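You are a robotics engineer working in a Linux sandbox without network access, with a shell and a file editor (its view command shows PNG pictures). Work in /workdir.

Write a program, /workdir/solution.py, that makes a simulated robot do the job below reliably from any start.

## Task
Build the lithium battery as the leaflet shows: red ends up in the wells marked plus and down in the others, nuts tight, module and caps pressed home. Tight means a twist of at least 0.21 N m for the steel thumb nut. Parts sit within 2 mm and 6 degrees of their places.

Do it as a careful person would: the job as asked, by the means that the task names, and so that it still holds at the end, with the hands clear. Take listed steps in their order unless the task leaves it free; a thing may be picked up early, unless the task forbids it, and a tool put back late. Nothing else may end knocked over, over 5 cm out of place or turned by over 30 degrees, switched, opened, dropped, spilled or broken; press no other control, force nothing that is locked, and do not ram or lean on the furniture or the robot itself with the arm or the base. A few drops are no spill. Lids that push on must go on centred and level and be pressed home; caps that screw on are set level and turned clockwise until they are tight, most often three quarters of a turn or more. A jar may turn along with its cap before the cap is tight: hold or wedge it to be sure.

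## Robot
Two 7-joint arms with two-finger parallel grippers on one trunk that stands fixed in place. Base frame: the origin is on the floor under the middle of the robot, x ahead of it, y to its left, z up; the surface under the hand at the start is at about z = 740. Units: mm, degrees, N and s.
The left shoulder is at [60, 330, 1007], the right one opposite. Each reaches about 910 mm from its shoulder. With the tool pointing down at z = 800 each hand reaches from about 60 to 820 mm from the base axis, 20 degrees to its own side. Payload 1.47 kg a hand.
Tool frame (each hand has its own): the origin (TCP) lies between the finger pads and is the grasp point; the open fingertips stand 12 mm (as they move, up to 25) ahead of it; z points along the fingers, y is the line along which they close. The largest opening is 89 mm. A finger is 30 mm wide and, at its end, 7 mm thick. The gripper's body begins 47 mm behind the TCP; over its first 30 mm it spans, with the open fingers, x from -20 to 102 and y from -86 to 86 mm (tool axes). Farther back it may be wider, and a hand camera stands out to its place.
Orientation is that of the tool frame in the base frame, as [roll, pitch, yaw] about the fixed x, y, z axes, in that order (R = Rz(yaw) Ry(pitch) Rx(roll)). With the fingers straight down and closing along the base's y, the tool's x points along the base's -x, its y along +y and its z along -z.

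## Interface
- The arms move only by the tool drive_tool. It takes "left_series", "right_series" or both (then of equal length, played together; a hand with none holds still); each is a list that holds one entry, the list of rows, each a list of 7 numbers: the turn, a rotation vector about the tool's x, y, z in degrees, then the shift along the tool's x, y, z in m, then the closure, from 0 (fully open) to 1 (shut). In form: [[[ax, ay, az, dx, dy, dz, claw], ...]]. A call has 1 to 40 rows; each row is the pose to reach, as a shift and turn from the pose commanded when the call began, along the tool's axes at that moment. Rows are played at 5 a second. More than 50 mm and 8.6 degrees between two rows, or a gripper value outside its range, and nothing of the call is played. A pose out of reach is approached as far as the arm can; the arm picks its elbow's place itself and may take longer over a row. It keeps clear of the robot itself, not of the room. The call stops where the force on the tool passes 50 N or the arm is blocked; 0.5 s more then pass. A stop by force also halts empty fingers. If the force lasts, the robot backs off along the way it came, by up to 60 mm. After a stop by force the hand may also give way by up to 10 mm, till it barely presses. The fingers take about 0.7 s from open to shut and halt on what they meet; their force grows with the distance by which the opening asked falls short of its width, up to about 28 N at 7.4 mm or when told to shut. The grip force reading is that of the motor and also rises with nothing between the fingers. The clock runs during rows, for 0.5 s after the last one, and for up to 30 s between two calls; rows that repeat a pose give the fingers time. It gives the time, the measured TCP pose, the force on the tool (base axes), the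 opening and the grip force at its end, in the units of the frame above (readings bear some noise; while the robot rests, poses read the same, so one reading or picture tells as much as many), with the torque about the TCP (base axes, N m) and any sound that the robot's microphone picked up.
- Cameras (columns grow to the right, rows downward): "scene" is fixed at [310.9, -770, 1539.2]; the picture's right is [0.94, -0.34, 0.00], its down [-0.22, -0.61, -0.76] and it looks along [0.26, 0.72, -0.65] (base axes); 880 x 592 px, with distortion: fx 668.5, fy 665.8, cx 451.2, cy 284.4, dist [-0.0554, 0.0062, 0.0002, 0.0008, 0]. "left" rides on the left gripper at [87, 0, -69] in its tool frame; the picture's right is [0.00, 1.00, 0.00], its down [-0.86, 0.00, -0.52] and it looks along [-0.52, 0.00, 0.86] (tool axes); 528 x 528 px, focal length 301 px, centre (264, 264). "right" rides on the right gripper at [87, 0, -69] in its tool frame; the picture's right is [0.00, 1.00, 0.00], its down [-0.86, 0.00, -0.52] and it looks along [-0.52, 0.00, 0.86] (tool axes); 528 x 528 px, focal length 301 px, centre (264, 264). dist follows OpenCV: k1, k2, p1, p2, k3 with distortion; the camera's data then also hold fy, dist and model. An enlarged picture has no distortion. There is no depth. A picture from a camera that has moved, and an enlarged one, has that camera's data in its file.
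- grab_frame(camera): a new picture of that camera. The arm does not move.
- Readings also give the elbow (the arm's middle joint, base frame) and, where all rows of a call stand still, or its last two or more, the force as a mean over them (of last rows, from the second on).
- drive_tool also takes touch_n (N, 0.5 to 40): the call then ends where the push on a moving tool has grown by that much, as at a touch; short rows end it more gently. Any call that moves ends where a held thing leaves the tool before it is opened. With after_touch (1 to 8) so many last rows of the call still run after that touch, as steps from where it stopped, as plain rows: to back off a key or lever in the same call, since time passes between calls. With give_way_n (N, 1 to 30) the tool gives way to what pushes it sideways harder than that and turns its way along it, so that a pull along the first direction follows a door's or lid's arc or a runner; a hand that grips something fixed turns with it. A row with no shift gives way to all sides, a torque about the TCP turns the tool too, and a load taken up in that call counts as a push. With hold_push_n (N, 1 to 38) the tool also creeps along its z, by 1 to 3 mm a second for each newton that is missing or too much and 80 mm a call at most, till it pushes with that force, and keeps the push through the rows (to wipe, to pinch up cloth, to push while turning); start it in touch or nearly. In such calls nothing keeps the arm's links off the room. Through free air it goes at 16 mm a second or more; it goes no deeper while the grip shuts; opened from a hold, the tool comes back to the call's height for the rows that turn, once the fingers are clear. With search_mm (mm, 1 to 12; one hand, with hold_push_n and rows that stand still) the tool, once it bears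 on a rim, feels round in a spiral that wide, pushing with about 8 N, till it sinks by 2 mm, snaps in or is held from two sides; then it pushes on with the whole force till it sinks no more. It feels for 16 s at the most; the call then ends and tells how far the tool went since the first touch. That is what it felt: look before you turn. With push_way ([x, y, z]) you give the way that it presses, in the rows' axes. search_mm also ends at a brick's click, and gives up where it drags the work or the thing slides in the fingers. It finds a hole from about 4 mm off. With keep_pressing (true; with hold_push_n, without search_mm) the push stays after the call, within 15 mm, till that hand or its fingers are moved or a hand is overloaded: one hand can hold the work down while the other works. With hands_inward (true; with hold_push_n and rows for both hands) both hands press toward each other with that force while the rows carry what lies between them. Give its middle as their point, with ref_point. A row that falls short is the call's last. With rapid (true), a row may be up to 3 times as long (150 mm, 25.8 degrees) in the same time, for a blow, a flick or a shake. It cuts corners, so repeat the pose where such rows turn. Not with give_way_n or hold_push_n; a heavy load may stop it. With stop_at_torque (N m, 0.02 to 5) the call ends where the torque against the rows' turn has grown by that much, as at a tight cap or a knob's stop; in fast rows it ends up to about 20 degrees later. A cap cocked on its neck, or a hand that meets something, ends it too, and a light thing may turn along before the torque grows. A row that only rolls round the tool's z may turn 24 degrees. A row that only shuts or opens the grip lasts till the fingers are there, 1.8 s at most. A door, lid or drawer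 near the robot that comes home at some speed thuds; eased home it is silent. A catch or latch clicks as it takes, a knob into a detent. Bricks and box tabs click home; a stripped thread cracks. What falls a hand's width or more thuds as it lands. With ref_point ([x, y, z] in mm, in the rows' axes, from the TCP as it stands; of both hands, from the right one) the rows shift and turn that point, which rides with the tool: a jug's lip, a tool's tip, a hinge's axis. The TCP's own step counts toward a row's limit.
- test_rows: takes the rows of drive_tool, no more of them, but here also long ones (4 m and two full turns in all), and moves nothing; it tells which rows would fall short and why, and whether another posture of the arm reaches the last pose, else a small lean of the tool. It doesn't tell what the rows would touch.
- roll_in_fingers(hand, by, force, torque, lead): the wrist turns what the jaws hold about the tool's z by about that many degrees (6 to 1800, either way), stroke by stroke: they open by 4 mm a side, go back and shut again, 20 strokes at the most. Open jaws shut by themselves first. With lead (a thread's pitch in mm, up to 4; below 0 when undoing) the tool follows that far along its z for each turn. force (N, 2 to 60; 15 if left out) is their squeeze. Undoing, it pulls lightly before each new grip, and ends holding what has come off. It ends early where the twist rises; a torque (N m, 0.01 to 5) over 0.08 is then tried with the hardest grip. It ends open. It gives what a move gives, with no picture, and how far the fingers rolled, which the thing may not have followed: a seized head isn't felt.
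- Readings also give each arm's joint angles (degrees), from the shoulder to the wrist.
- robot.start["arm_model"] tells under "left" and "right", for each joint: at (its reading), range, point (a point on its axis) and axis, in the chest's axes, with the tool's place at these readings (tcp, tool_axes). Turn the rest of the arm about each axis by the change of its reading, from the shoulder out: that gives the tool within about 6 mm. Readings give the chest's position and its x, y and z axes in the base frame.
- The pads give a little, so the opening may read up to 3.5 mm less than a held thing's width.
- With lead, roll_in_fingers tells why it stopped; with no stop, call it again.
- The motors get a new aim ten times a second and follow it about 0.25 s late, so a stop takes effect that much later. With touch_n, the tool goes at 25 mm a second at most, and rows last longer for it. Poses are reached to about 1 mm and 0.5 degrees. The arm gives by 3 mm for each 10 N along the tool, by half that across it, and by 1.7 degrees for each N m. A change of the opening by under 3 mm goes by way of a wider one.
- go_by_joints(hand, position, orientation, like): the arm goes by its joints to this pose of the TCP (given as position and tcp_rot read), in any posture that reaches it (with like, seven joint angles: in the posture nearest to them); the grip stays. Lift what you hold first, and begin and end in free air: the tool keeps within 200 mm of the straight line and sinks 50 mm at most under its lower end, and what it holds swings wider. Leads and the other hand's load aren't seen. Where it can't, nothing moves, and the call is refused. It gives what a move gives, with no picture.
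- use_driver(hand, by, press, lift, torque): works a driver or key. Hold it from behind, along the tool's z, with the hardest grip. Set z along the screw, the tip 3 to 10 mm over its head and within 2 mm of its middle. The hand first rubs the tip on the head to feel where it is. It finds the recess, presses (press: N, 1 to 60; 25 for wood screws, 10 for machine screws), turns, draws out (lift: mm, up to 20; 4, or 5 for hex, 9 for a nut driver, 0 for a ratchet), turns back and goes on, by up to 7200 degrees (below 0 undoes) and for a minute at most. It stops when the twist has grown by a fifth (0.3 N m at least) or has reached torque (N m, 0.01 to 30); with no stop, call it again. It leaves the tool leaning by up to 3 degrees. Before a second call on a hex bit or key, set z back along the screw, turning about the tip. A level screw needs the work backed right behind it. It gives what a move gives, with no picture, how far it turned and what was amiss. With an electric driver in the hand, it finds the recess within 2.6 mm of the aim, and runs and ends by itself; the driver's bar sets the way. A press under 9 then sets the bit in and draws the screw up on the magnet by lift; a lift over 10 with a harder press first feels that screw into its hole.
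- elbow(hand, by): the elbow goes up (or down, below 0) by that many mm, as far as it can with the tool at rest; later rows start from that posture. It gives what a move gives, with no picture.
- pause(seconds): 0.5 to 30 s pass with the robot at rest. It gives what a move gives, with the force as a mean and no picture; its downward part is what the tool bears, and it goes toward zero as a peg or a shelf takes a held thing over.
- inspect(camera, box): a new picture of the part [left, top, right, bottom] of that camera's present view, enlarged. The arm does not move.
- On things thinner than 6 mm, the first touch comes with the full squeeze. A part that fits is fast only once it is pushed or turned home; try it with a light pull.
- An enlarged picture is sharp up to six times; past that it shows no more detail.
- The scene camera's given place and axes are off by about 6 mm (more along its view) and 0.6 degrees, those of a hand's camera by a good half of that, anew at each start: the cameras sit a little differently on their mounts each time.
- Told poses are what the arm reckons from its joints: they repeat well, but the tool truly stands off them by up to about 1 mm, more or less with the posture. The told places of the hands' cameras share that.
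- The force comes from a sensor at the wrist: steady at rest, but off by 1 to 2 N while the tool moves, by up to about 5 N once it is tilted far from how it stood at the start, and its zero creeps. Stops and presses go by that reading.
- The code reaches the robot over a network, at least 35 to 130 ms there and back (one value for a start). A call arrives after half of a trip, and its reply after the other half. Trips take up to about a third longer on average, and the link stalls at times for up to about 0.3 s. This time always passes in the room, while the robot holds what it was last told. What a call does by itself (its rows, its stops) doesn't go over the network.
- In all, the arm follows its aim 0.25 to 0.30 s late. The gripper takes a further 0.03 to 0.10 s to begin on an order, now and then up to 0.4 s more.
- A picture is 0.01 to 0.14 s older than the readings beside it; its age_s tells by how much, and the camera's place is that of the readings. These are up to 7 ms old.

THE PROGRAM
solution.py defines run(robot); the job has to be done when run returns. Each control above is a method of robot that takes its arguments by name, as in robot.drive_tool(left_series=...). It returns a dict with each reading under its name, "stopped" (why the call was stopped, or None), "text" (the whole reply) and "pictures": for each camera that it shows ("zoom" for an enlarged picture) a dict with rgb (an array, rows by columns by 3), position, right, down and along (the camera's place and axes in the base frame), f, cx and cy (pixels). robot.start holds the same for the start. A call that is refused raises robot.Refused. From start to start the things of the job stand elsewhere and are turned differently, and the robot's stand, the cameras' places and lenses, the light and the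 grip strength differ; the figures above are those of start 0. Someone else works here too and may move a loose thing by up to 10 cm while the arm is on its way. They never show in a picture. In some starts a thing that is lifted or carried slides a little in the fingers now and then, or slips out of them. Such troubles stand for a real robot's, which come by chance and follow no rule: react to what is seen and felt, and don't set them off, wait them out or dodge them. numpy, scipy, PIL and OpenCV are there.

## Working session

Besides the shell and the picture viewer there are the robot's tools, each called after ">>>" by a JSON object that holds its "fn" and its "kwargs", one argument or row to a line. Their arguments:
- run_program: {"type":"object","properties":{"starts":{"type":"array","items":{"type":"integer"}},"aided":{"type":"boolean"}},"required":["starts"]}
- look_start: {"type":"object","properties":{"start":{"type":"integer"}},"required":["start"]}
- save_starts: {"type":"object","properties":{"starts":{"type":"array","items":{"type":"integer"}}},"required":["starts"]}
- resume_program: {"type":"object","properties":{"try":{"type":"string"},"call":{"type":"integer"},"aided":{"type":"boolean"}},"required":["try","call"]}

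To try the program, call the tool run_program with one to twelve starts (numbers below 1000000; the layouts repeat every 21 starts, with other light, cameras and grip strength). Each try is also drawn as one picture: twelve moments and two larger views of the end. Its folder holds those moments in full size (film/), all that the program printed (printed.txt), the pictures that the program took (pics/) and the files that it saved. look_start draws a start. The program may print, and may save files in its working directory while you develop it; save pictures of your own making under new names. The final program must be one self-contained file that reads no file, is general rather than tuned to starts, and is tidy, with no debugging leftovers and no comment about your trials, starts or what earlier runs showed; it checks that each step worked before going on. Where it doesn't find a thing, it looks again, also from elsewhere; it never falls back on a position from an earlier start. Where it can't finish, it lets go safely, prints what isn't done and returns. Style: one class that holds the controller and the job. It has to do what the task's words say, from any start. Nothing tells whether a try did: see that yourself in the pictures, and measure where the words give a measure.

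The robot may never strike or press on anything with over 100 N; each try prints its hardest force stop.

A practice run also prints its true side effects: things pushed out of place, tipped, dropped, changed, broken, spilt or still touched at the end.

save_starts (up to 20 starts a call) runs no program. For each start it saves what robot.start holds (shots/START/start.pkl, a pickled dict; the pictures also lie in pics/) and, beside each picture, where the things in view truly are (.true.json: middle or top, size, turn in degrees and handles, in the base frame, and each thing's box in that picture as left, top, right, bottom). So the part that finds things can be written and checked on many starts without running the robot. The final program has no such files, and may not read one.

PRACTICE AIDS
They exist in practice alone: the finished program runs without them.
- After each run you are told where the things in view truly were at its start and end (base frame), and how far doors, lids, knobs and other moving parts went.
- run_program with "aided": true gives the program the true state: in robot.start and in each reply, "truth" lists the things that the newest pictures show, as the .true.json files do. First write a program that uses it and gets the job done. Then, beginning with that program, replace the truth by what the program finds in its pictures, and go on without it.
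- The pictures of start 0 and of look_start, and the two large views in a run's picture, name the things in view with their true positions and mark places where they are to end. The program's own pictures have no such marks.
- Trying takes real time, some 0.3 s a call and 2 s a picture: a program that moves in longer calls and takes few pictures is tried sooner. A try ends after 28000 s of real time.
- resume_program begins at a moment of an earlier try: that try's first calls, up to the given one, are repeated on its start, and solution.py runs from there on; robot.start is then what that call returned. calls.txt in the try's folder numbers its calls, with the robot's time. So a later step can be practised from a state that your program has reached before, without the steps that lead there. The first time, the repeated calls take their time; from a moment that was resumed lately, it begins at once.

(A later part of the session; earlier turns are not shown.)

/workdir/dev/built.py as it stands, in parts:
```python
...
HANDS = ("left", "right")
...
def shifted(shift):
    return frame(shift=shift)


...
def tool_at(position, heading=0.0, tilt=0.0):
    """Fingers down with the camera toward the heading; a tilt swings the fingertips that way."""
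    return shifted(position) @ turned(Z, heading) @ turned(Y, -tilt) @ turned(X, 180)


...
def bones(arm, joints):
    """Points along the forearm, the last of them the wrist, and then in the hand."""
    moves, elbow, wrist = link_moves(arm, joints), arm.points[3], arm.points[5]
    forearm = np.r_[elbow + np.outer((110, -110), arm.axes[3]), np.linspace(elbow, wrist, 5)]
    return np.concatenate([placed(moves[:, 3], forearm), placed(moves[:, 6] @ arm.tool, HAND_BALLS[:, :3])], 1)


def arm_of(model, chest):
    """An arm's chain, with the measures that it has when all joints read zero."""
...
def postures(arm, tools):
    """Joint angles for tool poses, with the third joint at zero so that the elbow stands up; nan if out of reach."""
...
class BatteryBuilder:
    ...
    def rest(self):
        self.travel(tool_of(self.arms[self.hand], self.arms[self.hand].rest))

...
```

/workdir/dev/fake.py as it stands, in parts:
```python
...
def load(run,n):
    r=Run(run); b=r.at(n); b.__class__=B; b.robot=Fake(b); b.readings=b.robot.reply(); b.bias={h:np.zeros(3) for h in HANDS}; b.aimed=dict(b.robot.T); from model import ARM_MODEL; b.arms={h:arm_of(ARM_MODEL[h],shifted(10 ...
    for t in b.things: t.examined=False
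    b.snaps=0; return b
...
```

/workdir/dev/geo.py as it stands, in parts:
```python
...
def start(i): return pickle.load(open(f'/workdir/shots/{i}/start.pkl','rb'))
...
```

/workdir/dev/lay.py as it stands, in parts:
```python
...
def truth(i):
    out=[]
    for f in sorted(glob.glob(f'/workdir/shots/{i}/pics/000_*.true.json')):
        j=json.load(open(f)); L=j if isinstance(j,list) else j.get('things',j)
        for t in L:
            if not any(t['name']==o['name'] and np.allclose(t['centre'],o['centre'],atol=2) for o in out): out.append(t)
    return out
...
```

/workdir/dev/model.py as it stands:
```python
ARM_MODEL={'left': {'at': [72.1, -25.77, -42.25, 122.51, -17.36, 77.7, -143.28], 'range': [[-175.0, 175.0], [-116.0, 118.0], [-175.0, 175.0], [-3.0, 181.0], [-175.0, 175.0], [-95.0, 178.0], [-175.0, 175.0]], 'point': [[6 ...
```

View /workdir/runs/023_start7/film.png

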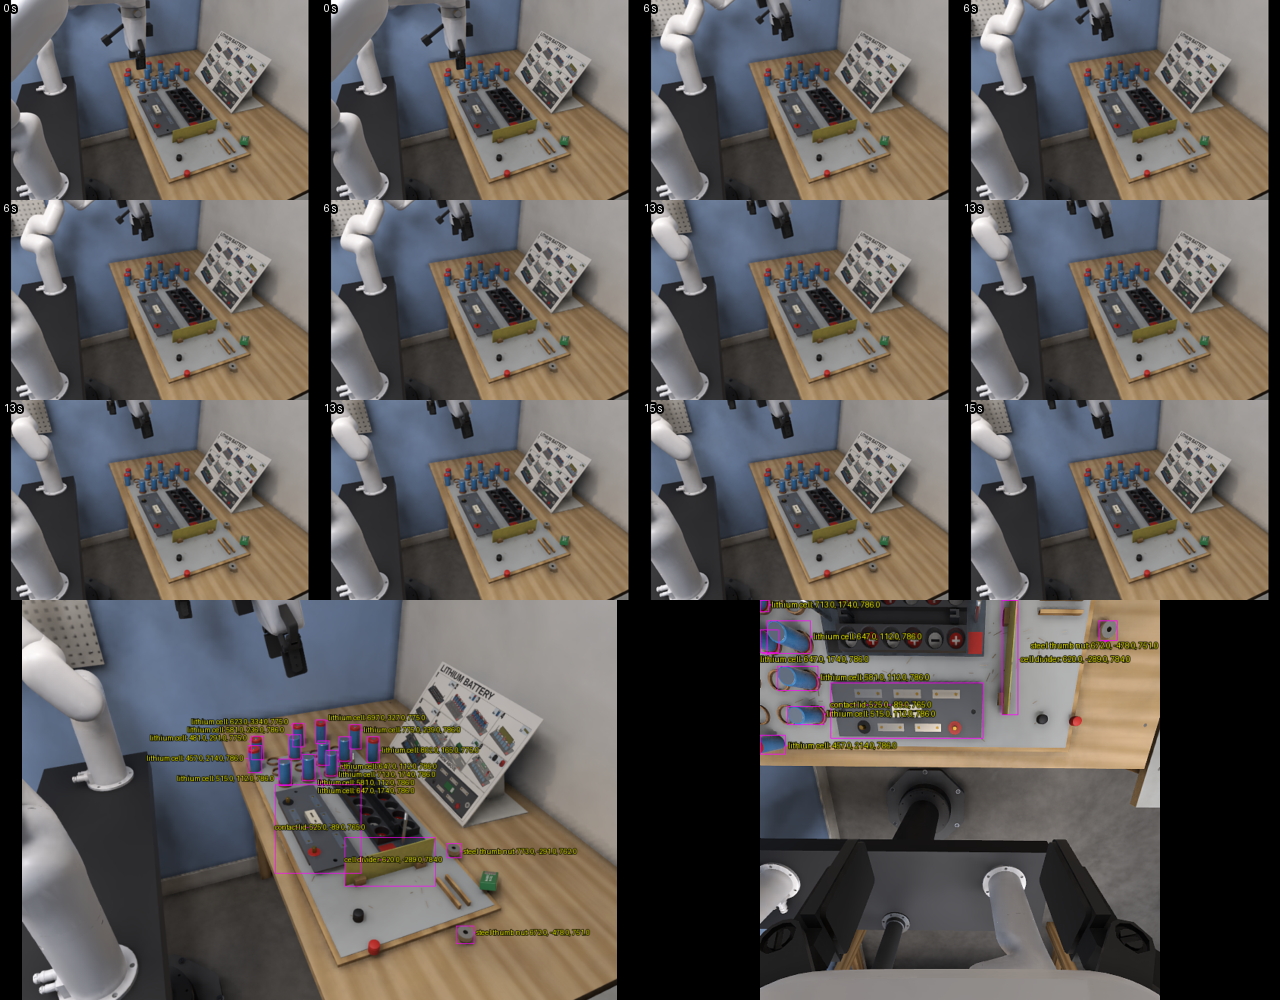

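```bash
cd /workdir; ls runs/023_start7 runs/023_start7/film; cd dev; python3 - <<'E'
from rv import *
from model import ARM_MODEL
arms={h:arm_of(ARM_MODEL[h],shifted(1007.1*Z)) for h in HANDS}
a=arms['left']; print(a.rest, bones(a,a.rest[None])[0][:7].round())
j=postures(a,tool_at((520,200,1100))); print(j,bones(a,j[None])[0][:7].round())
import pickle
for l in range(21):
    s=pickle.load(open(f'/workdir/shots/{l}/start.pkl','rb')); d=[t for t in truth(l) if 'divider' in t['name']][0]['centre']
    print(l,np.array(d[:2])+(65,200),np.round(s['left_joint angles']),np.round(s['left_elbow']), np.round(s['chest position']))
ims=[cv2.imread(glob.glob(f'/workdir/shots/{l}/pics/*scene.png')[0])[0:330,0:500] for l in (7,2,6,10,13,17,15,20,3)]
cv2.imwrite('/workdir/view/a.png',np.vstack([np.hstack(ims[i:i+3]) for i in (0,3,6)]))
E
```

```text
runs/023_start7:
calls.txt
film
film.png
fits.pkl
pics
printed.txt
solution.py
state5.pkl
trace.txt

runs/023_start7/film:
00_0s.png
01_0s.png
02_6s.png
03_6s.png
04_6s.png
05_6s.png
06_13s.png
07_13s.png
08_13s.png
09_13s.png
10_15s.png
11_15s.png
[ -6.72 -33.47   0.   113.36   0.   100.1   -6.72] [[ -70.  425. 1281.]
 [ -44.  207. 1280.]
 [ -57.  316. 1281.]
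 [  23.  326. 1315.]
 [ 104.  335. 1349.]
 [ 184.  345. 1383.]
 [ 264.  354. 1417.]]
[15.78  0.27  0.   94.78  0.   84.95 15.78] [[ 142.  421. 1300.]
 [  82.  209. 1300.]
 [ 112.  315. 1300.]
 [ 196.  292. 1312.]
 [ 279.  268. 1323.]
 [ 363.  244. 1335.]
 [ 447.  221. 1347.]]
0 [585. -39.] [  94.  -41.  -56.  123.  -33.   84. -130.] [ 116.  495. 1248.] [  -0.    0. 1007.]
1 [585. -39.] [  71.  -30.  -40.  118.  -19.   86. -143.] [  55.  447. 1281.] [  -0.   -0. 1007.]
2 [535. -89.] [  40.  -13.  -14.  121.   -3.   72. -153.] [  55.  351. 1304.] [  -0.   -0. 1007.]
3 [485. -39.] [  52.  -16.  -25.  120.   -7.   74. -150.] [  56.  370. 1302.] [   0.    0. 1007.]
4 [635. -39.] [  52.  -16.  -25.  114.   -7.   81. -150.] [  55.  373. 1302.] [  -0.    0. 1007.]
5 [585. -39.] [  90.  -42.  -63.  122.  -37.   82. -140.] [ 107.  508. 1241.] [  -0.   -0. 1007.]
6 [535. -89.] [  38.  -20.  -15.  120.   -5.   80. -155.] [  27.  373. 1300.] [  -0.   -0. 1007.]
7 [685. -89.] [ 118.  -45.  -80.   91.  -45.   96. -144.] [ 201.  483. 1220.] [   0.   -0. 1007.]
8 [485. -39.] [  44.  -24.  -10.  119.   -4.   84. -144.] [  17.  385. 1296.] [   0.    0. 1007.]
9 [585. -39.] [  69.  -35.  -40.  125.  -22.   83. -143.] [  45.  467. 1271.] [   0.   -0. 1007.]
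10 [585. -89.] [  40.  -14.  -14.  117.   -4.   76. -153.] [  51.  354. 1304.] [  -0.   -0. 1007.]
11 [585. -39.] [  70.  -32.  -42.  126.  -21.   79. -143.] [  51.  457. 1276.] [  -0.   -0. 1007.]
12 [585. -39.] [  72.  -26.  -43.  125.  -18.   75. -143.] [  65.  431. 1287.] [   0.   -0. 1007.]
13 [685.  11.] [  85.  -38.  -46.  116.  -26.   92. -136.] [  85.  484. 1260.] [   0.   -0. 1007.]
14 [485. -39.] [  72.  -27.  -41.  121.  -18.   81. -143.] [  62.  435. 1285.] [   0.    0. 1007.]
15 [685.  11.] [  78.  -26.  -53.  124.  -22.   73. -146.] [  80.  437. 1284.] [  -0.   -0. 1007.]
16 [485. -39.] [  72.  -26.  -42.  122.  -17.   78. -143.] [  65.  429. 1288.] [  -0.   -0. 1007.]
17 [685. -39.] [  72.  -28.  -43.  128.  -20.   74. -143.] [  62.  440. 1284.] [  -0.    0. 1007.]
18 [585.  11.] [ 110.  -48.  -80.   97.  -47.   93. -148.] [ 182.  509. 1211.] [   0.   -0. 1007.]
19 [635. -39.] [  73.  -23.  -42.  118.  -16.   80. -144.] [  70.  417. 1292.] [  -0.   -0. 1007.]
20 [635.  61.] [  44.  -26.  -36.  129.  -16.   74. -164.] [  16.  416. 1289.] [   0.   -0. 1007.]
```

View /workdir/view/a.png

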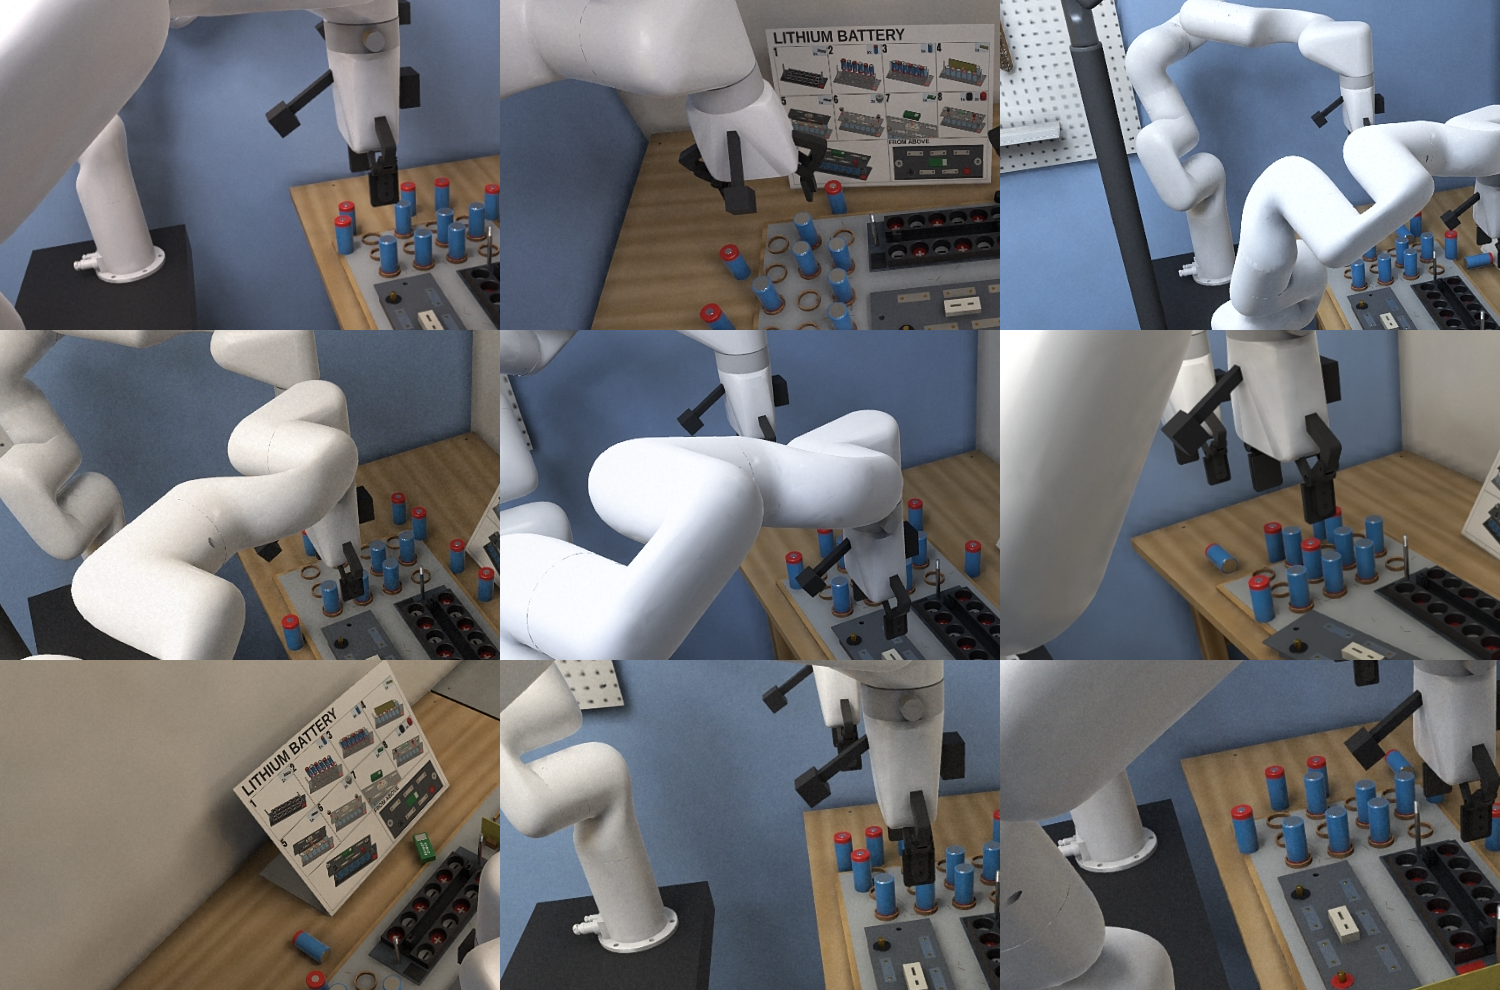

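```bash
cd /workdir; ls; wc -l src/*.py; cat src/a_head.py src/a_more.py
```

```text
dev
pics
runs
shots
solution.py
src
start0
view
  310 src/a_head.py
  167 src/a_more.py
  130 src/b_core.py
  169 src/c_sight.py
   94 src/d_find.py
  155 src/e_look.py
  128 src/f_plan.py
  412 src/g_job.py
 1565 total
"""Builds the lithium battery of the leaflet with a two-armed robot.

Every part is a small model of boxes and rods.  The hand cameras find the parts
by their outlines; a planner picks the hand, the grip and, where a part lies the
wrong way or too far off, a place to set it down and take it anew.  Each step is
checked by touch, sound or sight before the next one begins.

Lengths are in mm, angles in degrees, poses are 4 x 4 matrices.
"""
import time
from collections import Counter
from types import SimpleNamespace as Record

import cv2
import numpy as np
from scipy.spatial.transform import Rotation

X, Y, Z = np.eye(3)
TABLE, TRAY_TOP, CRUISE, WIDEST = 740.0, 751.0, 885.0, 88.9
HANDS = ("left", "right")
OTHER = dict(zip(HANDS, HANDS[::-1]))
# How far a pose may be off, as shifts and turns: of a thing that rests on the floor, and of any other.
RESTING, LOOSE = (9, 9, 0.1, 0.1, 0.1, 12), (9, 9, 6, 12, 12, 12)
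# The same in the tool's axes: of a part as it was gripped, and of one that has slid between the pads.
GRIPPED, SLID = (2, 0.5, 0.3, 0.5, 2, 0.5), (9, 0.5, 9, 1, 15, 1)
IN_PLANE = np.array([1, 0.01, 1, 0.01, 1, 0.01])
GIVE = np.array([0.15, 0.15, 0.3])  # of the arm, in mm per N along the tool's axes
NUDGES = 1.2 * np.array([0 * X, 0 * X, X, -X, Y, -Y])


def frame(turn=(0, 0, 0), shift=(0, 0, 0)):
    """Poses from rotation vectors and shifts."""
    turn, shift = np.broadcast_arrays(np.asarray(turn, float), np.asarray(shift, float))
    pose = np.zeros(turn.shape[:-1] + (4, 4))
    matrices = Rotation.from_rotvec(np.radians(turn.reshape(-1, 3))).as_matrix()
    pose[..., :3, :3] = matrices.reshape(turn.shape + (3,))
    pose[..., :3, 3] = shift
    pose[..., 3, 3] = 1
    return pose


def turned(axis, angles):
    return frame(np.multiply.outer(angles, axis))


def shifted(shift):
    return frame(shift=shift)


def raised(pose, height):
    return shifted(height * Z) @ pose


def inverse(pose):
    result = np.array(pose)
    result[..., :3, :3] = np.swapaxes(pose[..., :3, :3], -1, -2)
    result[..., :3, 3] = -(result[..., :3, :3] @ pose[..., :3, 3:])[..., 0]
    return result


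def spun(pose, vectors):
    return vectors @ np.swapaxes(pose[..., :3, :3], -1, -2)


def placed(pose, points):
    offset = pose[..., :3, 3]
    return spun(pose, points) + (offset if pose.ndim == 2 else offset[..., None, :])


def turn_of(pose):
    return np.degrees(Rotation.from_matrix(pose[..., :3, :3]).as_rotvec())


def length(vectors):
    return np.linalg.norm(vectors, axis=-1)


def angle_between(a, b):
    return np.degrees(np.arccos(np.clip((a * b).sum(-1), -1, 1)))


def lattice(*ranges):
    return np.stack(np.meshgrid(*ranges, indexing="ij"), -1).reshape(-1, len(ranges))


def about(pose, turn, point):
    """The pose after a turn (base axes) about a point."""
    return frame(turn, point) @ shifted(-np.asarray(point)) @ pose


def tool_at(position, heading=0.0, tilt=0.0):
    """Fingers down with the camera toward the heading; a tilt swings the fingertips that way."""
    return shifted(position) @ turned(Z, heading) @ turned(Y, -tilt) @ turned(X, 180)


def levelled(pose, height):
    return frame(np.degrees(np.arctan2(pose[1, 0], pose[0, 0])) * Z, (*pose[:2, 3], height))


def camera_of(picture):
    return np.vstack([np.column_stack([picture[key] for key in ("right", "down", "along", "position")]), (0, 0, 0, 1)])


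# ---------------------------------------------------------------- shapes
# A colour is the direction, in log RGB, in which a face differs from what lies beside it.
RED, BLUE, GREEN = np.array([[1.4, -1.4, 0], [-1.6, 0, 1.6], [-2, 2, 0]])
YELLOW, LIGHT = np.array([[-1.5, 3, -1.5], [0.8, 0.8, 0.8]])
DARK, UNWOODEN, ANY = -LIGHT, 1.6 * BLUE, np.zeros(3)


def edge(points, normal, hidden, outward, colour, radius=0.0):
    """Edge samples of a face.  They show while its normal faces the camera and `hidden` does not."""
    tangent = np.cross(normal, outward) if np.any(normal) else outward
    columns = np.broadcast_arrays(points, tangent, normal, hidden, colour)
    return np.hstack([*columns, np.full((len(points), 1), radius)])


def spread(extent):
    count = int(np.clip(0.75 * extent ** 0.7, 1, 26))
    return ((np.arange(count) + 0.5) / count - 0.5) * extent


def block(x, y, z0, z1, size_x, size_y, sides=None, top=None, rounding=0.0):
    """A box, or a flat mark where z0 == z1; `sides` colours its outline, `top` its upper face."""
    centre, half = np.array([x, y, (z0 + z1) / 2]), np.array([size_x, size_y, z1 - z0]) / 2
    core, samples = half - rounding, []
    for i, j, s, t in lattice(range(3), range(3), (1, -1), (1, -1)):
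        marked = top is not None and (i, s) == (2, 1)
        if i != j and (marked or sides is not None):
            normal, outward, k = s * np.eye(3)[i], t * np.eye(3)[j], 3 - i - j
            points = centre + core * (normal + outward) + np.outer(spread(2 * core[k]), np.eye(3)[k])
            samples.append(edge(points, normal, outward * (not marked), outward, top if marked else sides, rounding))
    return [[*centre, *half, 0]] * bool(z1 > z0), samples


def rod(x, y, z0, z1, diameter, sides=None, top=None, bottom=None, rounding=(0.0, 0.0)):
    """An upright cylinder, or a round mark where z0 == z1; `rounding` is for its lower and upper rim."""
    centre, radius = np.array([x, y, (z0 + z1) / 2]), diameter / 2
    angles = np.linspace(0, 2 * np.pi, int(np.clip(diameter, 10, 24)), endpoint=False)
    radial, samples = np.c_[np.cos(angles), np.sin(angles), 0 * angles], []
    for normal, face, fillet in ((-Z, bottom, rounding[0]), (Z, top, rounding[1])):
        points = centre + radial * (radius - fillet) + normal * ((z1 - z0) / 2 - fillet)
        if face is not None:
            samples.append(edge(points, normal, 0 * Z, radial, face, fillet))
        elif sides is not None:
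            samples.append(edge(points, normal, radial, radial, sides, fillet))
        if sides is not None:
            samples.append(edge(points, radial, normal, normal, sides, fillet))
            axis = centre + np.outer(spread(z1 - z0 - 2 * max(rounding)), Z)
            samples.append(edge(axis, 0 * Z, 0 * Z, normal, sides, radius))
    return [[*centre, radius, radius, (z1 - z0) / 2, 1]] * bool(z1 > z0), samples


def skin(solids, spacing):
    """Points on the surfaces of solids."""
    clouds = []
    for *centre, a, b, c, is_rod in solids:
        half = np.array([a, b, c])
        points = lattice(*[np.linspace(-1, 1, int(np.ceil(2 * h / spacing)) + 1) for h in half])
        points = points[abs(points).max(1) == 1]
        if is_rod:
            points[:, :2] *= (abs(points[:, :2]).max(1) / (length(points[:, :2]) + 1e-9))[:, None]
        clouds.append(centre + points * half)
    return np.vstack(clouds)


def shape(pieces, rests=None, step=5.0, cue=None, rotary=False):
    """A model.  It is looked for in its `rests` (turns), every `step` mm where its middle shows the `cue`."""
    solids = np.array([solid for piece in pieces for solid in piece[0]], float)
    samples = np.vstack([rows for piece in pieces for rows in piece[1]])
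    hull = skin(solids, max(4, solids[:, 3:6].max() / 12))
    return Record(solids=solids, samples=samples, hull=hull, size=length(hull).max(),
                  corners=[skin([solid], 12 if solid[6] else 999) for solid in solids],
                  rests=rests, step=step, cue=cue, rotary=rotary)


def rolled(rolls, count, widest=180):
    """Turns by each roll about y and then by `count` yaws."""
    yaws = np.linspace(-widest, widest, count, endpoint=False)
    return (turned(Z, yaws)[:, None] @ turned(Y, np.array(rolls, float))).reshape(-1, 4, 4)


ENDWISE = turned(Y, np.array([0.0, 180.0]))
# Wells in the leaflet's order, back row first: x, y and whether the red end is up.
WELLS = [(33 - 66 * row, 100 - 40 * i, (i + row) % 2 == 0) for row in range(2) for i in range(6)]
WELL_FLOOR, LID_SEAT, STUD_Y, STUD_TOP = 9.0, 71.0, 137.0, 95.0
CONNECTOR_TOP, TERMINALS = 27.5, {"black cap": (-33, 98), "red cap": (-33, -98)}
SMALL_PARTS = ("nut", "module", *TERMINALS)


def well_signs(x, y, plus):
    z = WELL_FLOOR + 0.6
    if plus:
        return [rod(x, y, z, z, 26, top=RED), block(x, y, z, z, 4, 16, top=LIGHT), block(x, y, z, z, 16, 4, top=LIGHT)]
    return [rod(x, y, z, z, 26, top=LIGHT), block(x, y, z, z, 4, 16, top=DARK)]


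def cap(colour):
    return shape([rod(0, 0, -10, 9.6, 19.7, colour, rounding=(1.3, 3)), rod(0, 0, -10, -10, 10.5, bottom=DARK)],
                 np.r_[ENDWISE, rolled([90], 12)], 4, colour, rotary=True)


SHAPES = {
    "tray": shape([block(0, 0, 0, 11, 340, 720), block(0, 0, 11, 11, 320, 700, top=UNWOODEN)]
                  + [rod(x, y, 11, 17, 42.3, top=-UNWOODEN) for x, y in lattice((-95, -29, 37, 103), (201, 263, 325))]
                  + [block(x, -296, 11, 23, 6, 80, top=-UNWOODEN) for x in (88, 110)]
                  + [block(x, -200, 11, 33, 24, 24) for x in (-60, 80)],
                  rolled([0], 12, 24), 12),
    "leaflet": shape([([], block(0, 0, 0, 320, 4, 410, UNWOODEN)[1])]
                     + [block(0, 0, z, z + 20, 4, 410) for z in range(0, 320, 20)], rolled([30], 10, 25), 16),
    "holder": shape([block(0, 0, 0, 6, 116, 310, DARK), block(-36, -136, 6, 6, 36, 30, top=RED),
                     block(0, 0, 6, WELL_FLOOR, 106, 240)]
                    + [block(x, 0, 6, 27.5, 3.5, 240) for x in (-51.25, -14.75, 14.75, 51.25)]
                    + [block(x, y, 6, 27.5, 40, 7) for x, y in lattice((33, -33), np.linspace(-120, 120, 7))]
                    + [block(0, y, 6, 40, 12, 16) for y in (98, -98)]
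                    + [rod(0, y, 6, STUD_TOP, 8) for y in (STUD_Y, -STUD_Y)]
                    + [sign for well in WELLS for sign in well_signs(*well)],
                    rolled([0], 20, 50), 7),
    "lid": shape([block(0, 0, 8, 13, 106, 310, DARK), block(0, 0, 13, CONNECTOR_TOP, 24, 60, top=LIGHT),
                  block(0, 11, CONNECTOR_TOP, CONNECTOR_TOP, 4.2, 18.2, top=DARK),
                  block(0, -14, CONNECTOR_TOP, CONNECTOR_TOP, 4.2, 10.2, top=DARK),
                  rod(-33, -98, 13, 14.5, 28, top=RED), rod(-33, 98, 13, 14.5, 28, top=ANY)]
                 + [block(x, 0, 0, 8, 2, 310) for x in (52, -52)]
                 + [block(x, y, 14, 14, 16, 56, top=LIGHT) for x, y in ((33, 80), (33, 0), (33, -80), (-33, 40), (-33, -40))]
                 + [rod(0, y, 13, 13, 9.6, top=DARK) for y in (STUD_Y, -STUD_Y)]
                 + [rod(x, y, 14.5, 30, 9, ANY, rounding=(0, 1.2)) for x, y in TERMINALS.values()],
                 rolled([0], 60), 8, LIGHT),
    "divider": shape([block(0, 0, -33, 33, 2, 200, YELLOW)], rolled([0], 60, 90), 5, YELLOW),
    "cell": shape([rod(0, 0, -35, 26.5, 32.2, BLUE, rounding=(1.1, 0)), rod(0, 0, 26.5, 34.8, 32.5, RED, rounding=(0, 0.9)),
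                   rod(0, 0, 35.3, 35.3, 12.8, top=-RED), rod(0, 0, -35.3, -35.3, 27.5, bottom=ANY)],
                  np.r_[ENDWISE, rolled([90], 20)], 6, BLUE, rotary=True),
    "module": shape([block(0, 0, -8, 8, 29.6, 67.6, GREEN, rounding=1.2), block(0, -22, 8, 8, 22.2, 16.2, top=-GREEN),
                     block(0, 11, -18, -8, 3.8, 18, DARK), block(0, -14, -18, -8, 3.8, 10, DARK)],
                    np.concatenate([rolled([0, 36, -36, 90, -90, 180], 24)]
                                   + [rolled([0], 24) @ turned(X, pitch) for pitch in (25, -25)]), 5, GREEN),
    "red cap": cap(RED),
    "black cap": cap(DARK),
    "nut": shape([rod(0, 0, -1, 11, 27.2, ANY, top=ANY), rod(0, 0, -11, -1, 16, ANY, bottom=ANY),
                  rod(0, 0, 11, 11, 8.6, top=DARK), rod(0, 0, -11, -11, 8.6, bottom=DARK)],
                 np.r_[ENDWISE, rolled([90, 65], 12)], 4, ANY, rotary=True),
}
COUNTS = {"tray": 1, "leaflet": 1, "holder": 1, "lid": 1, "divider": 1, "cell": 12,
          "module": 1, "red cap": 1, "black cap": 1, "nut": 2}


def fingertip(gap):
    """How far the fingertips stand ahead of the TCP."""
    return np.sqrt(55 ** 2 - (gap / 2 - 9) ** 2) - 30.04


def finger_solids(gap):
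    tip, inner = fingertip(gap), gap / 2
    return np.array([block(0, side * (inner + y), tip - z0, tip - z1, width, thick)[0][0] for side in (1, -1)
                     for y, z0, z1, width, thick in ((3.5, 38, 0, 30, 7), (10, 38, 10, 16, 6))])


def hand_solids(gap):
    """The gripper without its fingers: links, body, camera and wrist."""
    tip, inner = fingertip(gap), gap / 2
    links = [block(0, side * (inner + y), tip - z0, tip - z1, 24, thick) for side in (1, -1)
             for y, z0, z1, thick in ((14, 50, 26, 22), (18, 62, 38, 36), (22, 80, 50, 52))]
    body = [block(7, 0, -80, -47, 56, 104), block(-43, 0, -115, -80, 26, 34), block(96, 0, -98, -64, 36, 26),
            block(-1, 0, -155, -80, 74, 104), block(60, 0, -128, -88, 50, 16), rod(0, 0, -290, -155, 90)]
    return np.array([piece[0][0] for piece in links + body])


def entry(solids, origin, direction, shrink=0.0):
    """For each solid and ray, after how many direction lengths the ray enters it (inf if it misses)."""
    solids = solids[:, None]
    origin, half = origin - solids[..., :3], np.maximum(solids[..., 3:6] - shrink, 0.1)
    direction = np.where(abs(direction) < 1e-9, 1e-9, direction)
    near, far = (-half * np.sign(direction) - origin) / direction, (half * np.sign(direction) - origin) / direction
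    near, far = near.max(-1), far.min(-1)
    a = (direction[..., :2] ** 2).sum(-1)
    middle = -(origin[..., :2] * direction[..., :2]).sum(-1) / a
    spare = half[..., 0] ** 2 - ((origin[..., :2] + middle[..., None] * direction[..., :2]) ** 2).sum(-1)
    chord = np.where(solids[..., 6] > 0, np.sign(spare) * np.sqrt(abs(spare) / a), np.inf)
    near, far = np.maximum(near, middle - chord), np.minimum(far, middle + chord)
    return np.where((near < far) & (far > 0), near, np.inf)


# ---------------------------------------------------------------- heights
GRID_ORIGIN, GRID_SIZE = np.array([-100, -900]), np.array([1300, 1800])


def relief_of(things):
    """The heights of things on a 1 mm grid over the workplace, kept by the margin they are widened by."""
    tops = [placed(thing.pose, corners) for thing in things for corners in thing.shape.corners]
    heights = np.full(GRID_SIZE, TABLE, np.float32)
    for points in sorted(tops, key=lambda points: points[:, 2].max()):
        polygon = cv2.convexHull(((points[:, :2] - GRID_ORIGIN)[:, ::-1] * 8).astype(np.int32))
        cv2.fillConvexPoly(heights, polygon, points[:, 2].max(), shift=3)
    return {0: heights}


def under(relief, points, margin=0):
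    """The greatest height within `margin` of each point."""
    if margin not in relief:
        form = cv2.MORPH_ELLIPSE if margin < 10 else cv2.MORPH_RECT
        relief[margin] = cv2.dilate(relief[0], cv2.getStructuringElement(form, (2 * margin + 1,) * 2))
    cells = np.clip((points[..., :2] - GRID_ORIGIN + 0.5).astype(int), 0, GRID_SIZE - 1)
    return relief[margin][cells[..., 0], cells[..., 1]]


def clearance(relief, poses, points, margin):
    """For each pose, how far the points that ride with it are above everything."""
    batches = (placed(batch, points) for batch in np.array_split(poses, len(poses) // 500 + 1))
    return np.concatenate([(cloud[..., 2] - under(relief, cloud, margin)).min(-1) for cloud in batches])


# ---------------------------------------------------------------- grips
def hand_points(*gaps):
    """Points on the hand at each of these openings."""
    return Record(tips=skin(finger_solids(gaps[0])[::2], 99), fingers=skin(np.vstack([*map(finger_solids, gaps)]), 7),
                  front=skin(np.r_[hand_solids(gaps[0])[:6], hand_solids(gaps[-1])[:9]], 14),
                  back=skin(hand_solids(0)[9:], 24))


def pinch(kind, closings, width, face, enough, depths, sides=(0,), turns=np.arange(0, 360, 7.5), spare=10.0, cost=0.0):
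    """The tool poses, in a part's axes, that pinch it along the y axes of the `closings`, and what each costs.

    `face` is the extent in x and z of what the pads can press on, `enough` the share of it that holds well.
    """
    contacts = lattice(*[np.linspace(-0.5, 0.5, min(int(size) + 1, 41)) * size for size in (face[0], 0, face[1])])
    body, tip, grips, costs = skin(SHAPES[kind].solids, 5), fingertip(width), [], []
    depth, side = lattice(depths, sides).T[..., None]
    for closing in closings:
        for turn in turned(Y, np.array(turns, float)):
            x, _, z = spun(inverse(turn), contacts).T
            end = z.min() + depth
            middle = (x * (z < end)).sum(1, keepdims=True) / (z < end).sum(1, keepdims=True) + side
            hold = ((abs(x - middle) < 14) & (z < end - 0.5) & (z > end - 38)).mean(1) / enough
            tools = closing @ turn @ shifted(np.c_[middle, 0 * end, end - tip])
            u, v, w = np.moveaxis(placed(inverse(tools), body), -1, 0)
            on_palm = w < np.where(abs(u) < 45, tip - 50, -55)
            on_finger = (abs(v) > width / 2 + 0.6) & (abs(u) < 17) & (w < tip + 1.5)
            good = (hold > 0.25) & ~(on_palm | on_finger).any(1)
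            grips.append(tools[good])
            costs.append((cost + 10 * (1 - np.minimum(hold, 1)) ** 2 + (side[:, 0] / 14) ** 2 - 0.2 * np.minimum(hold, 1.3))[good])
    return Record(width=width, opening=width + spare, grips=np.concatenate(grips), costs=np.concatenate(costs),
                  points=hand_points(width, width + spare))


def both_ways(turn=(0, 0, 0), shift=(0, 0, 0)):
    return frame(turn, shift) @ turned(Z, np.array([0.0, 180.0]))


def small_pinches(kind, middle, width, height, enough):
    """Plain pinches of a small round part, and finely spaced ones by a corner of the pads that can turn it over."""
    alike = kind, [shifted(middle * Z)], width, (0, height), enough
    return [pinch(*alike, (6, 9, 12, 15, 19), (-7, 0, 7)),
            pinch(*alike, np.arange(4, 17, 1.5), np.arange(-13, 14, 2), lattice((30, 60), (0, 90, 180, 270)).sum(1))]


PINCHES = {
    "cell": [pinch("cell", [frame()], 32, (0, 68), 0.32, (14, 19, 25, 33, 42), (-10, 0, 10)),
             pinch("cell", both_ways(90 * X), 70, (20, 20), 0.8, (16, 19), turns=[0], spare=12, cost=1)],
    "divider": [pinch("divider", both_ways(90 * Z), 2, (30, 66), 0.2, (11, 14, 17, 20), spare=8)],
    "lid": [pinch("lid", both_ways(shift=20.25 * Z), 60, (24, 14.5), 0.8, (10, 12.5)),
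            pinch("lid", both_ways(90 * Z, 20.25 * Z), 24, (30, 14.5), 0.8, (10, 12.5), cost=3)],
    "module": [pinch("module", both_ways(90 * Z), 29.6, (40, 16), 0.55, (10, 14, 18, 24), (-8, 0, 8)),
               pinch("module", both_ways(), 67.6, (29.6, 16), 0.75, (10, 14, 18, 24), (-8, 0, 8))],
    "nut": small_pinches("nut", 5, 27.2, 12, 0.9),
    **{kind: small_pinches(kind, 0, 19.7, 18, 0.7) for kind in TERMINALS},
}
# The turns that leave a part as it was, and those in which it can be set down on the way.
TWINS = {kind: turned(Z, np.arange(0.0, 360, 15 if SHAPES[kind].rotary else 180 if kind == "divider" else 360))
         for kind in PINCHES}
PARK_TURNS = {**{kind: np.r_[ENDWISE, rolled([90], 8)] for kind in PINCHES}, "divider": np.zeros((0, 4, 4)),
              "lid": rolled([0], 8), "module": rolled([36, -36, 90, -90, 180], 8)}
# How far the hand may lean, and how far the part may be off the hand's axis, when a part goes into its place.
LEAN_LIMITS = {"cell": (31, 99), "divider": (23, 99), "lid": (16, 99), "module": (23, 7), "nut": (3, 1),
               "red cap": (23, 9), "black cap": (23, 9)}


REGRIP_COST = 4.0
# The thumb nuts: their thread, a stroke of the wrist and the fingers' opening.
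PITCH, THREAD_LENGTH, STROKE, NUT_OPENING = 1.25, 7.0, 238.0, 37.0
# Twists in N m: of a nut that bears, of one that is tight with a margin, and the most that is applied.
BEARING, TIGHT, FIRM = 0.2, 0.24, 0.36


# Where each part goes, in the holder's axes and in the leaflet's order.
SEATS = ([("cell", shifted([x, y, WELL_FLOOR + 35]) @ ENDWISE[int(not red_up)]) for x, y, red_up in WELLS]
         + [("divider", shifted(42 * Z)), ("lid", shifted(LID_SEAT * Z))]
         + [("nut", shifted([0, y, LID_SEAT + 24.7])) for y in (STUD_Y, -STUD_Y)]
         + [("module", shifted((LID_SEAT + CONNECTOR_TOP + 8) * Z))]
         + [(kind, shifted([x, y, LID_SEAT + 24.5])) for kind, (x, y) in TERMINALS.items()])


def joined(base, part, pose):
    """The model of a base with an upright or upturned part fixed on it, with the edges that show from above."""
    solids, samples = part.solids.copy(), part.samples.copy()
    solids[:, :3], samples[:, :3] = placed(pose, solids[:, :3]), placed(pose, samples[:, :3])
    samples[:, 3:12] = spun(pose, samples[:, 3:12].reshape(-1, 3)).reshape(-1, 9)
    showing = np.isinf(entry(solids, base.samples[:, :3], Z, -0.5)).all(0)
    return shape([(base.solids, [base.samples[showing]]), (solids, [samples[samples[:, 8] > 0.5]])], base.rests, base.step)


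# ---------------------------------------------------------------- arms
# Balls that cover the hand, and the radii of all the points that `bones` gives.
HAND_BALLS = np.array([(0, 0, -230, 60), (0, 0, -130, 60), (0, 0, -10, 45), (95, 0, -80, 30), (0, 65, -60, 30), (0, -65, -60, 30)])
GIRTHS = np.r_[[60] * 7, HAND_BALLS[:, 3]]


def link_moves(arm, joints):
    """How each link has moved from where the arm's model has it."""
    moves = frame((joints - arm.at)[..., None] * arm.axes, arm.points) @ shifted(-arm.points)
    for i in range(1, 7):
        moves[..., i, :, :] = moves[..., i - 1, :, :] @ moves[..., i, :, :]
    return moves


def tool_of(arm, joints):
    return link_moves(arm, joints)[..., 6, :, :] @ arm.tool


def bones(arm, joints):
    """Points along the forearm, the last of them the wrist, and then in the hand."""
    moves, elbow, wrist = link_moves(arm, joints), arm.points[3], arm.points[5]
    forearm = np.r_[elbow + np.outer((110, -110), arm.axes[3]), np.linspace(elbow, wrist, 5)]
    return np.concatenate([placed(moves[:, 3], forearm), placed(moves[:, 6] @ arm.tool, HAND_BALLS[:, :3])], 1)


def arm_of(model, chest):
    """An arm's chain, with the measures that it has when all joints read zero."""
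    tool = shifted(model["tcp"])
    tool[:3, :3] = Rotation.from_matrix(np.transpose(model["tool_axes"])).as_matrix()
    axes = spun(chest, np.array(model["axis"]))
    arm = Record(at=np.array(model["at"]), points=placed(chest, np.array(model["point"])),
                 axes=axes / length(axes)[:, None], tool=chest @ tool, mirror=np.sign(axes[0, 2]))
    moves = link_moves(arm, np.zeros(7))
    elbow, wrist = (placed(moves[i], arm.points[i]) for i in (3, 5))
    arm.upper, arm.fore = elbow - arm.points[1], wrist - elbow
    arm.wrist = placed(inverse(moves[6] @ arm.tool), wrist)
    arm.rest = postures(arm, tool_at(arm.points[1] * (0, 1.1, 0) + (340, 0, 1170)))
    forearm = bones(arm, arm.rest[None])[0]
    arm.resting = np.r_[forearm, np.linspace(arm.points[1] - 250 * Z, arm.points[1], 4), [(arm.points[1] + forearm[2]) / 2]]
    return arm


def postures(arm, tools):
    """Joint angles for tool poses, with the third joint at zero so that the elbow stands up; nan if out of reach."""
    x, y, z, position = np.moveaxis(tools[..., :3, :], -1, 0)
    upper, fore = length(arm.upper), length(arm.fore)
    hub = position + arm.wrist[2] * z - arm.points[1]
    pointing, outward = hub * (1, 1, 0), 0 * hub
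    for _ in range(8):
        last, outward = outward, pointing - (pointing * z).sum(-1, keepdims=True) * z
        outward /= length(outward)[..., None] + 1e-9
        wrist = hub + arm.wrist[0] * outward
        span, bearing = length(wrist), np.arctan2(wrist[..., 1], wrist[..., 0])
        slope = np.arccos(wrist[..., 2] / span)
        shoulder = slope - np.arccos(np.clip((upper ** 2 + span ** 2 - fore ** 2) / (2 * upper * span), -1, 1))
        forearm = slope + np.arccos(np.clip((fore ** 2 + span ** 2 - upper ** 2) / (2 * fore * span), -1, 1))
        shoulder, forearm = shoulder - np.arctan2(*arm.upper[::2]), forearm - np.arctan2(*arm.fore[::2])
        pointing = np.stack([np.sin(forearm) * np.cos(bearing), np.sin(forearm) * np.sin(bearing), np.cos(forearm)], -1)
    level, hinge = np.stack([-np.sin(bearing), np.cos(bearing), 0 * bearing], -1), np.cross(outward, z)
    twist = np.arctan2((np.cross(level, hinge) * pointing).sum(-1), (level * hinge).sum(-1))
    bend, roll = np.arccos((pointing * z).sum(-1)), np.arctan2(-(outward * y).sum(-1), (outward * x).sum(-1))
    joints = np.degrees(np.stack([arm.mirror * bearing, shoulder, 0 * span, forearm - shoulder,
                                  arm.mirror * twist, bend, arm.mirror * roll], -1))
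    within = (joints > (-100, -70, -1, 36, -115, 12, -135)) & (joints < (100, 100, 1, 174, 115, 135, 135))
    return np.where((within.all(-1) & (angle_between(last, outward) < 1))[..., None], joints, np.nan)


class Trouble(Exception):
    """A step did not go as planned."""


class Refusal(Trouble):
    """The robot did not take a call."""


class BatteryBuilder:
    """The controller of both arms and the job that it does."""
```

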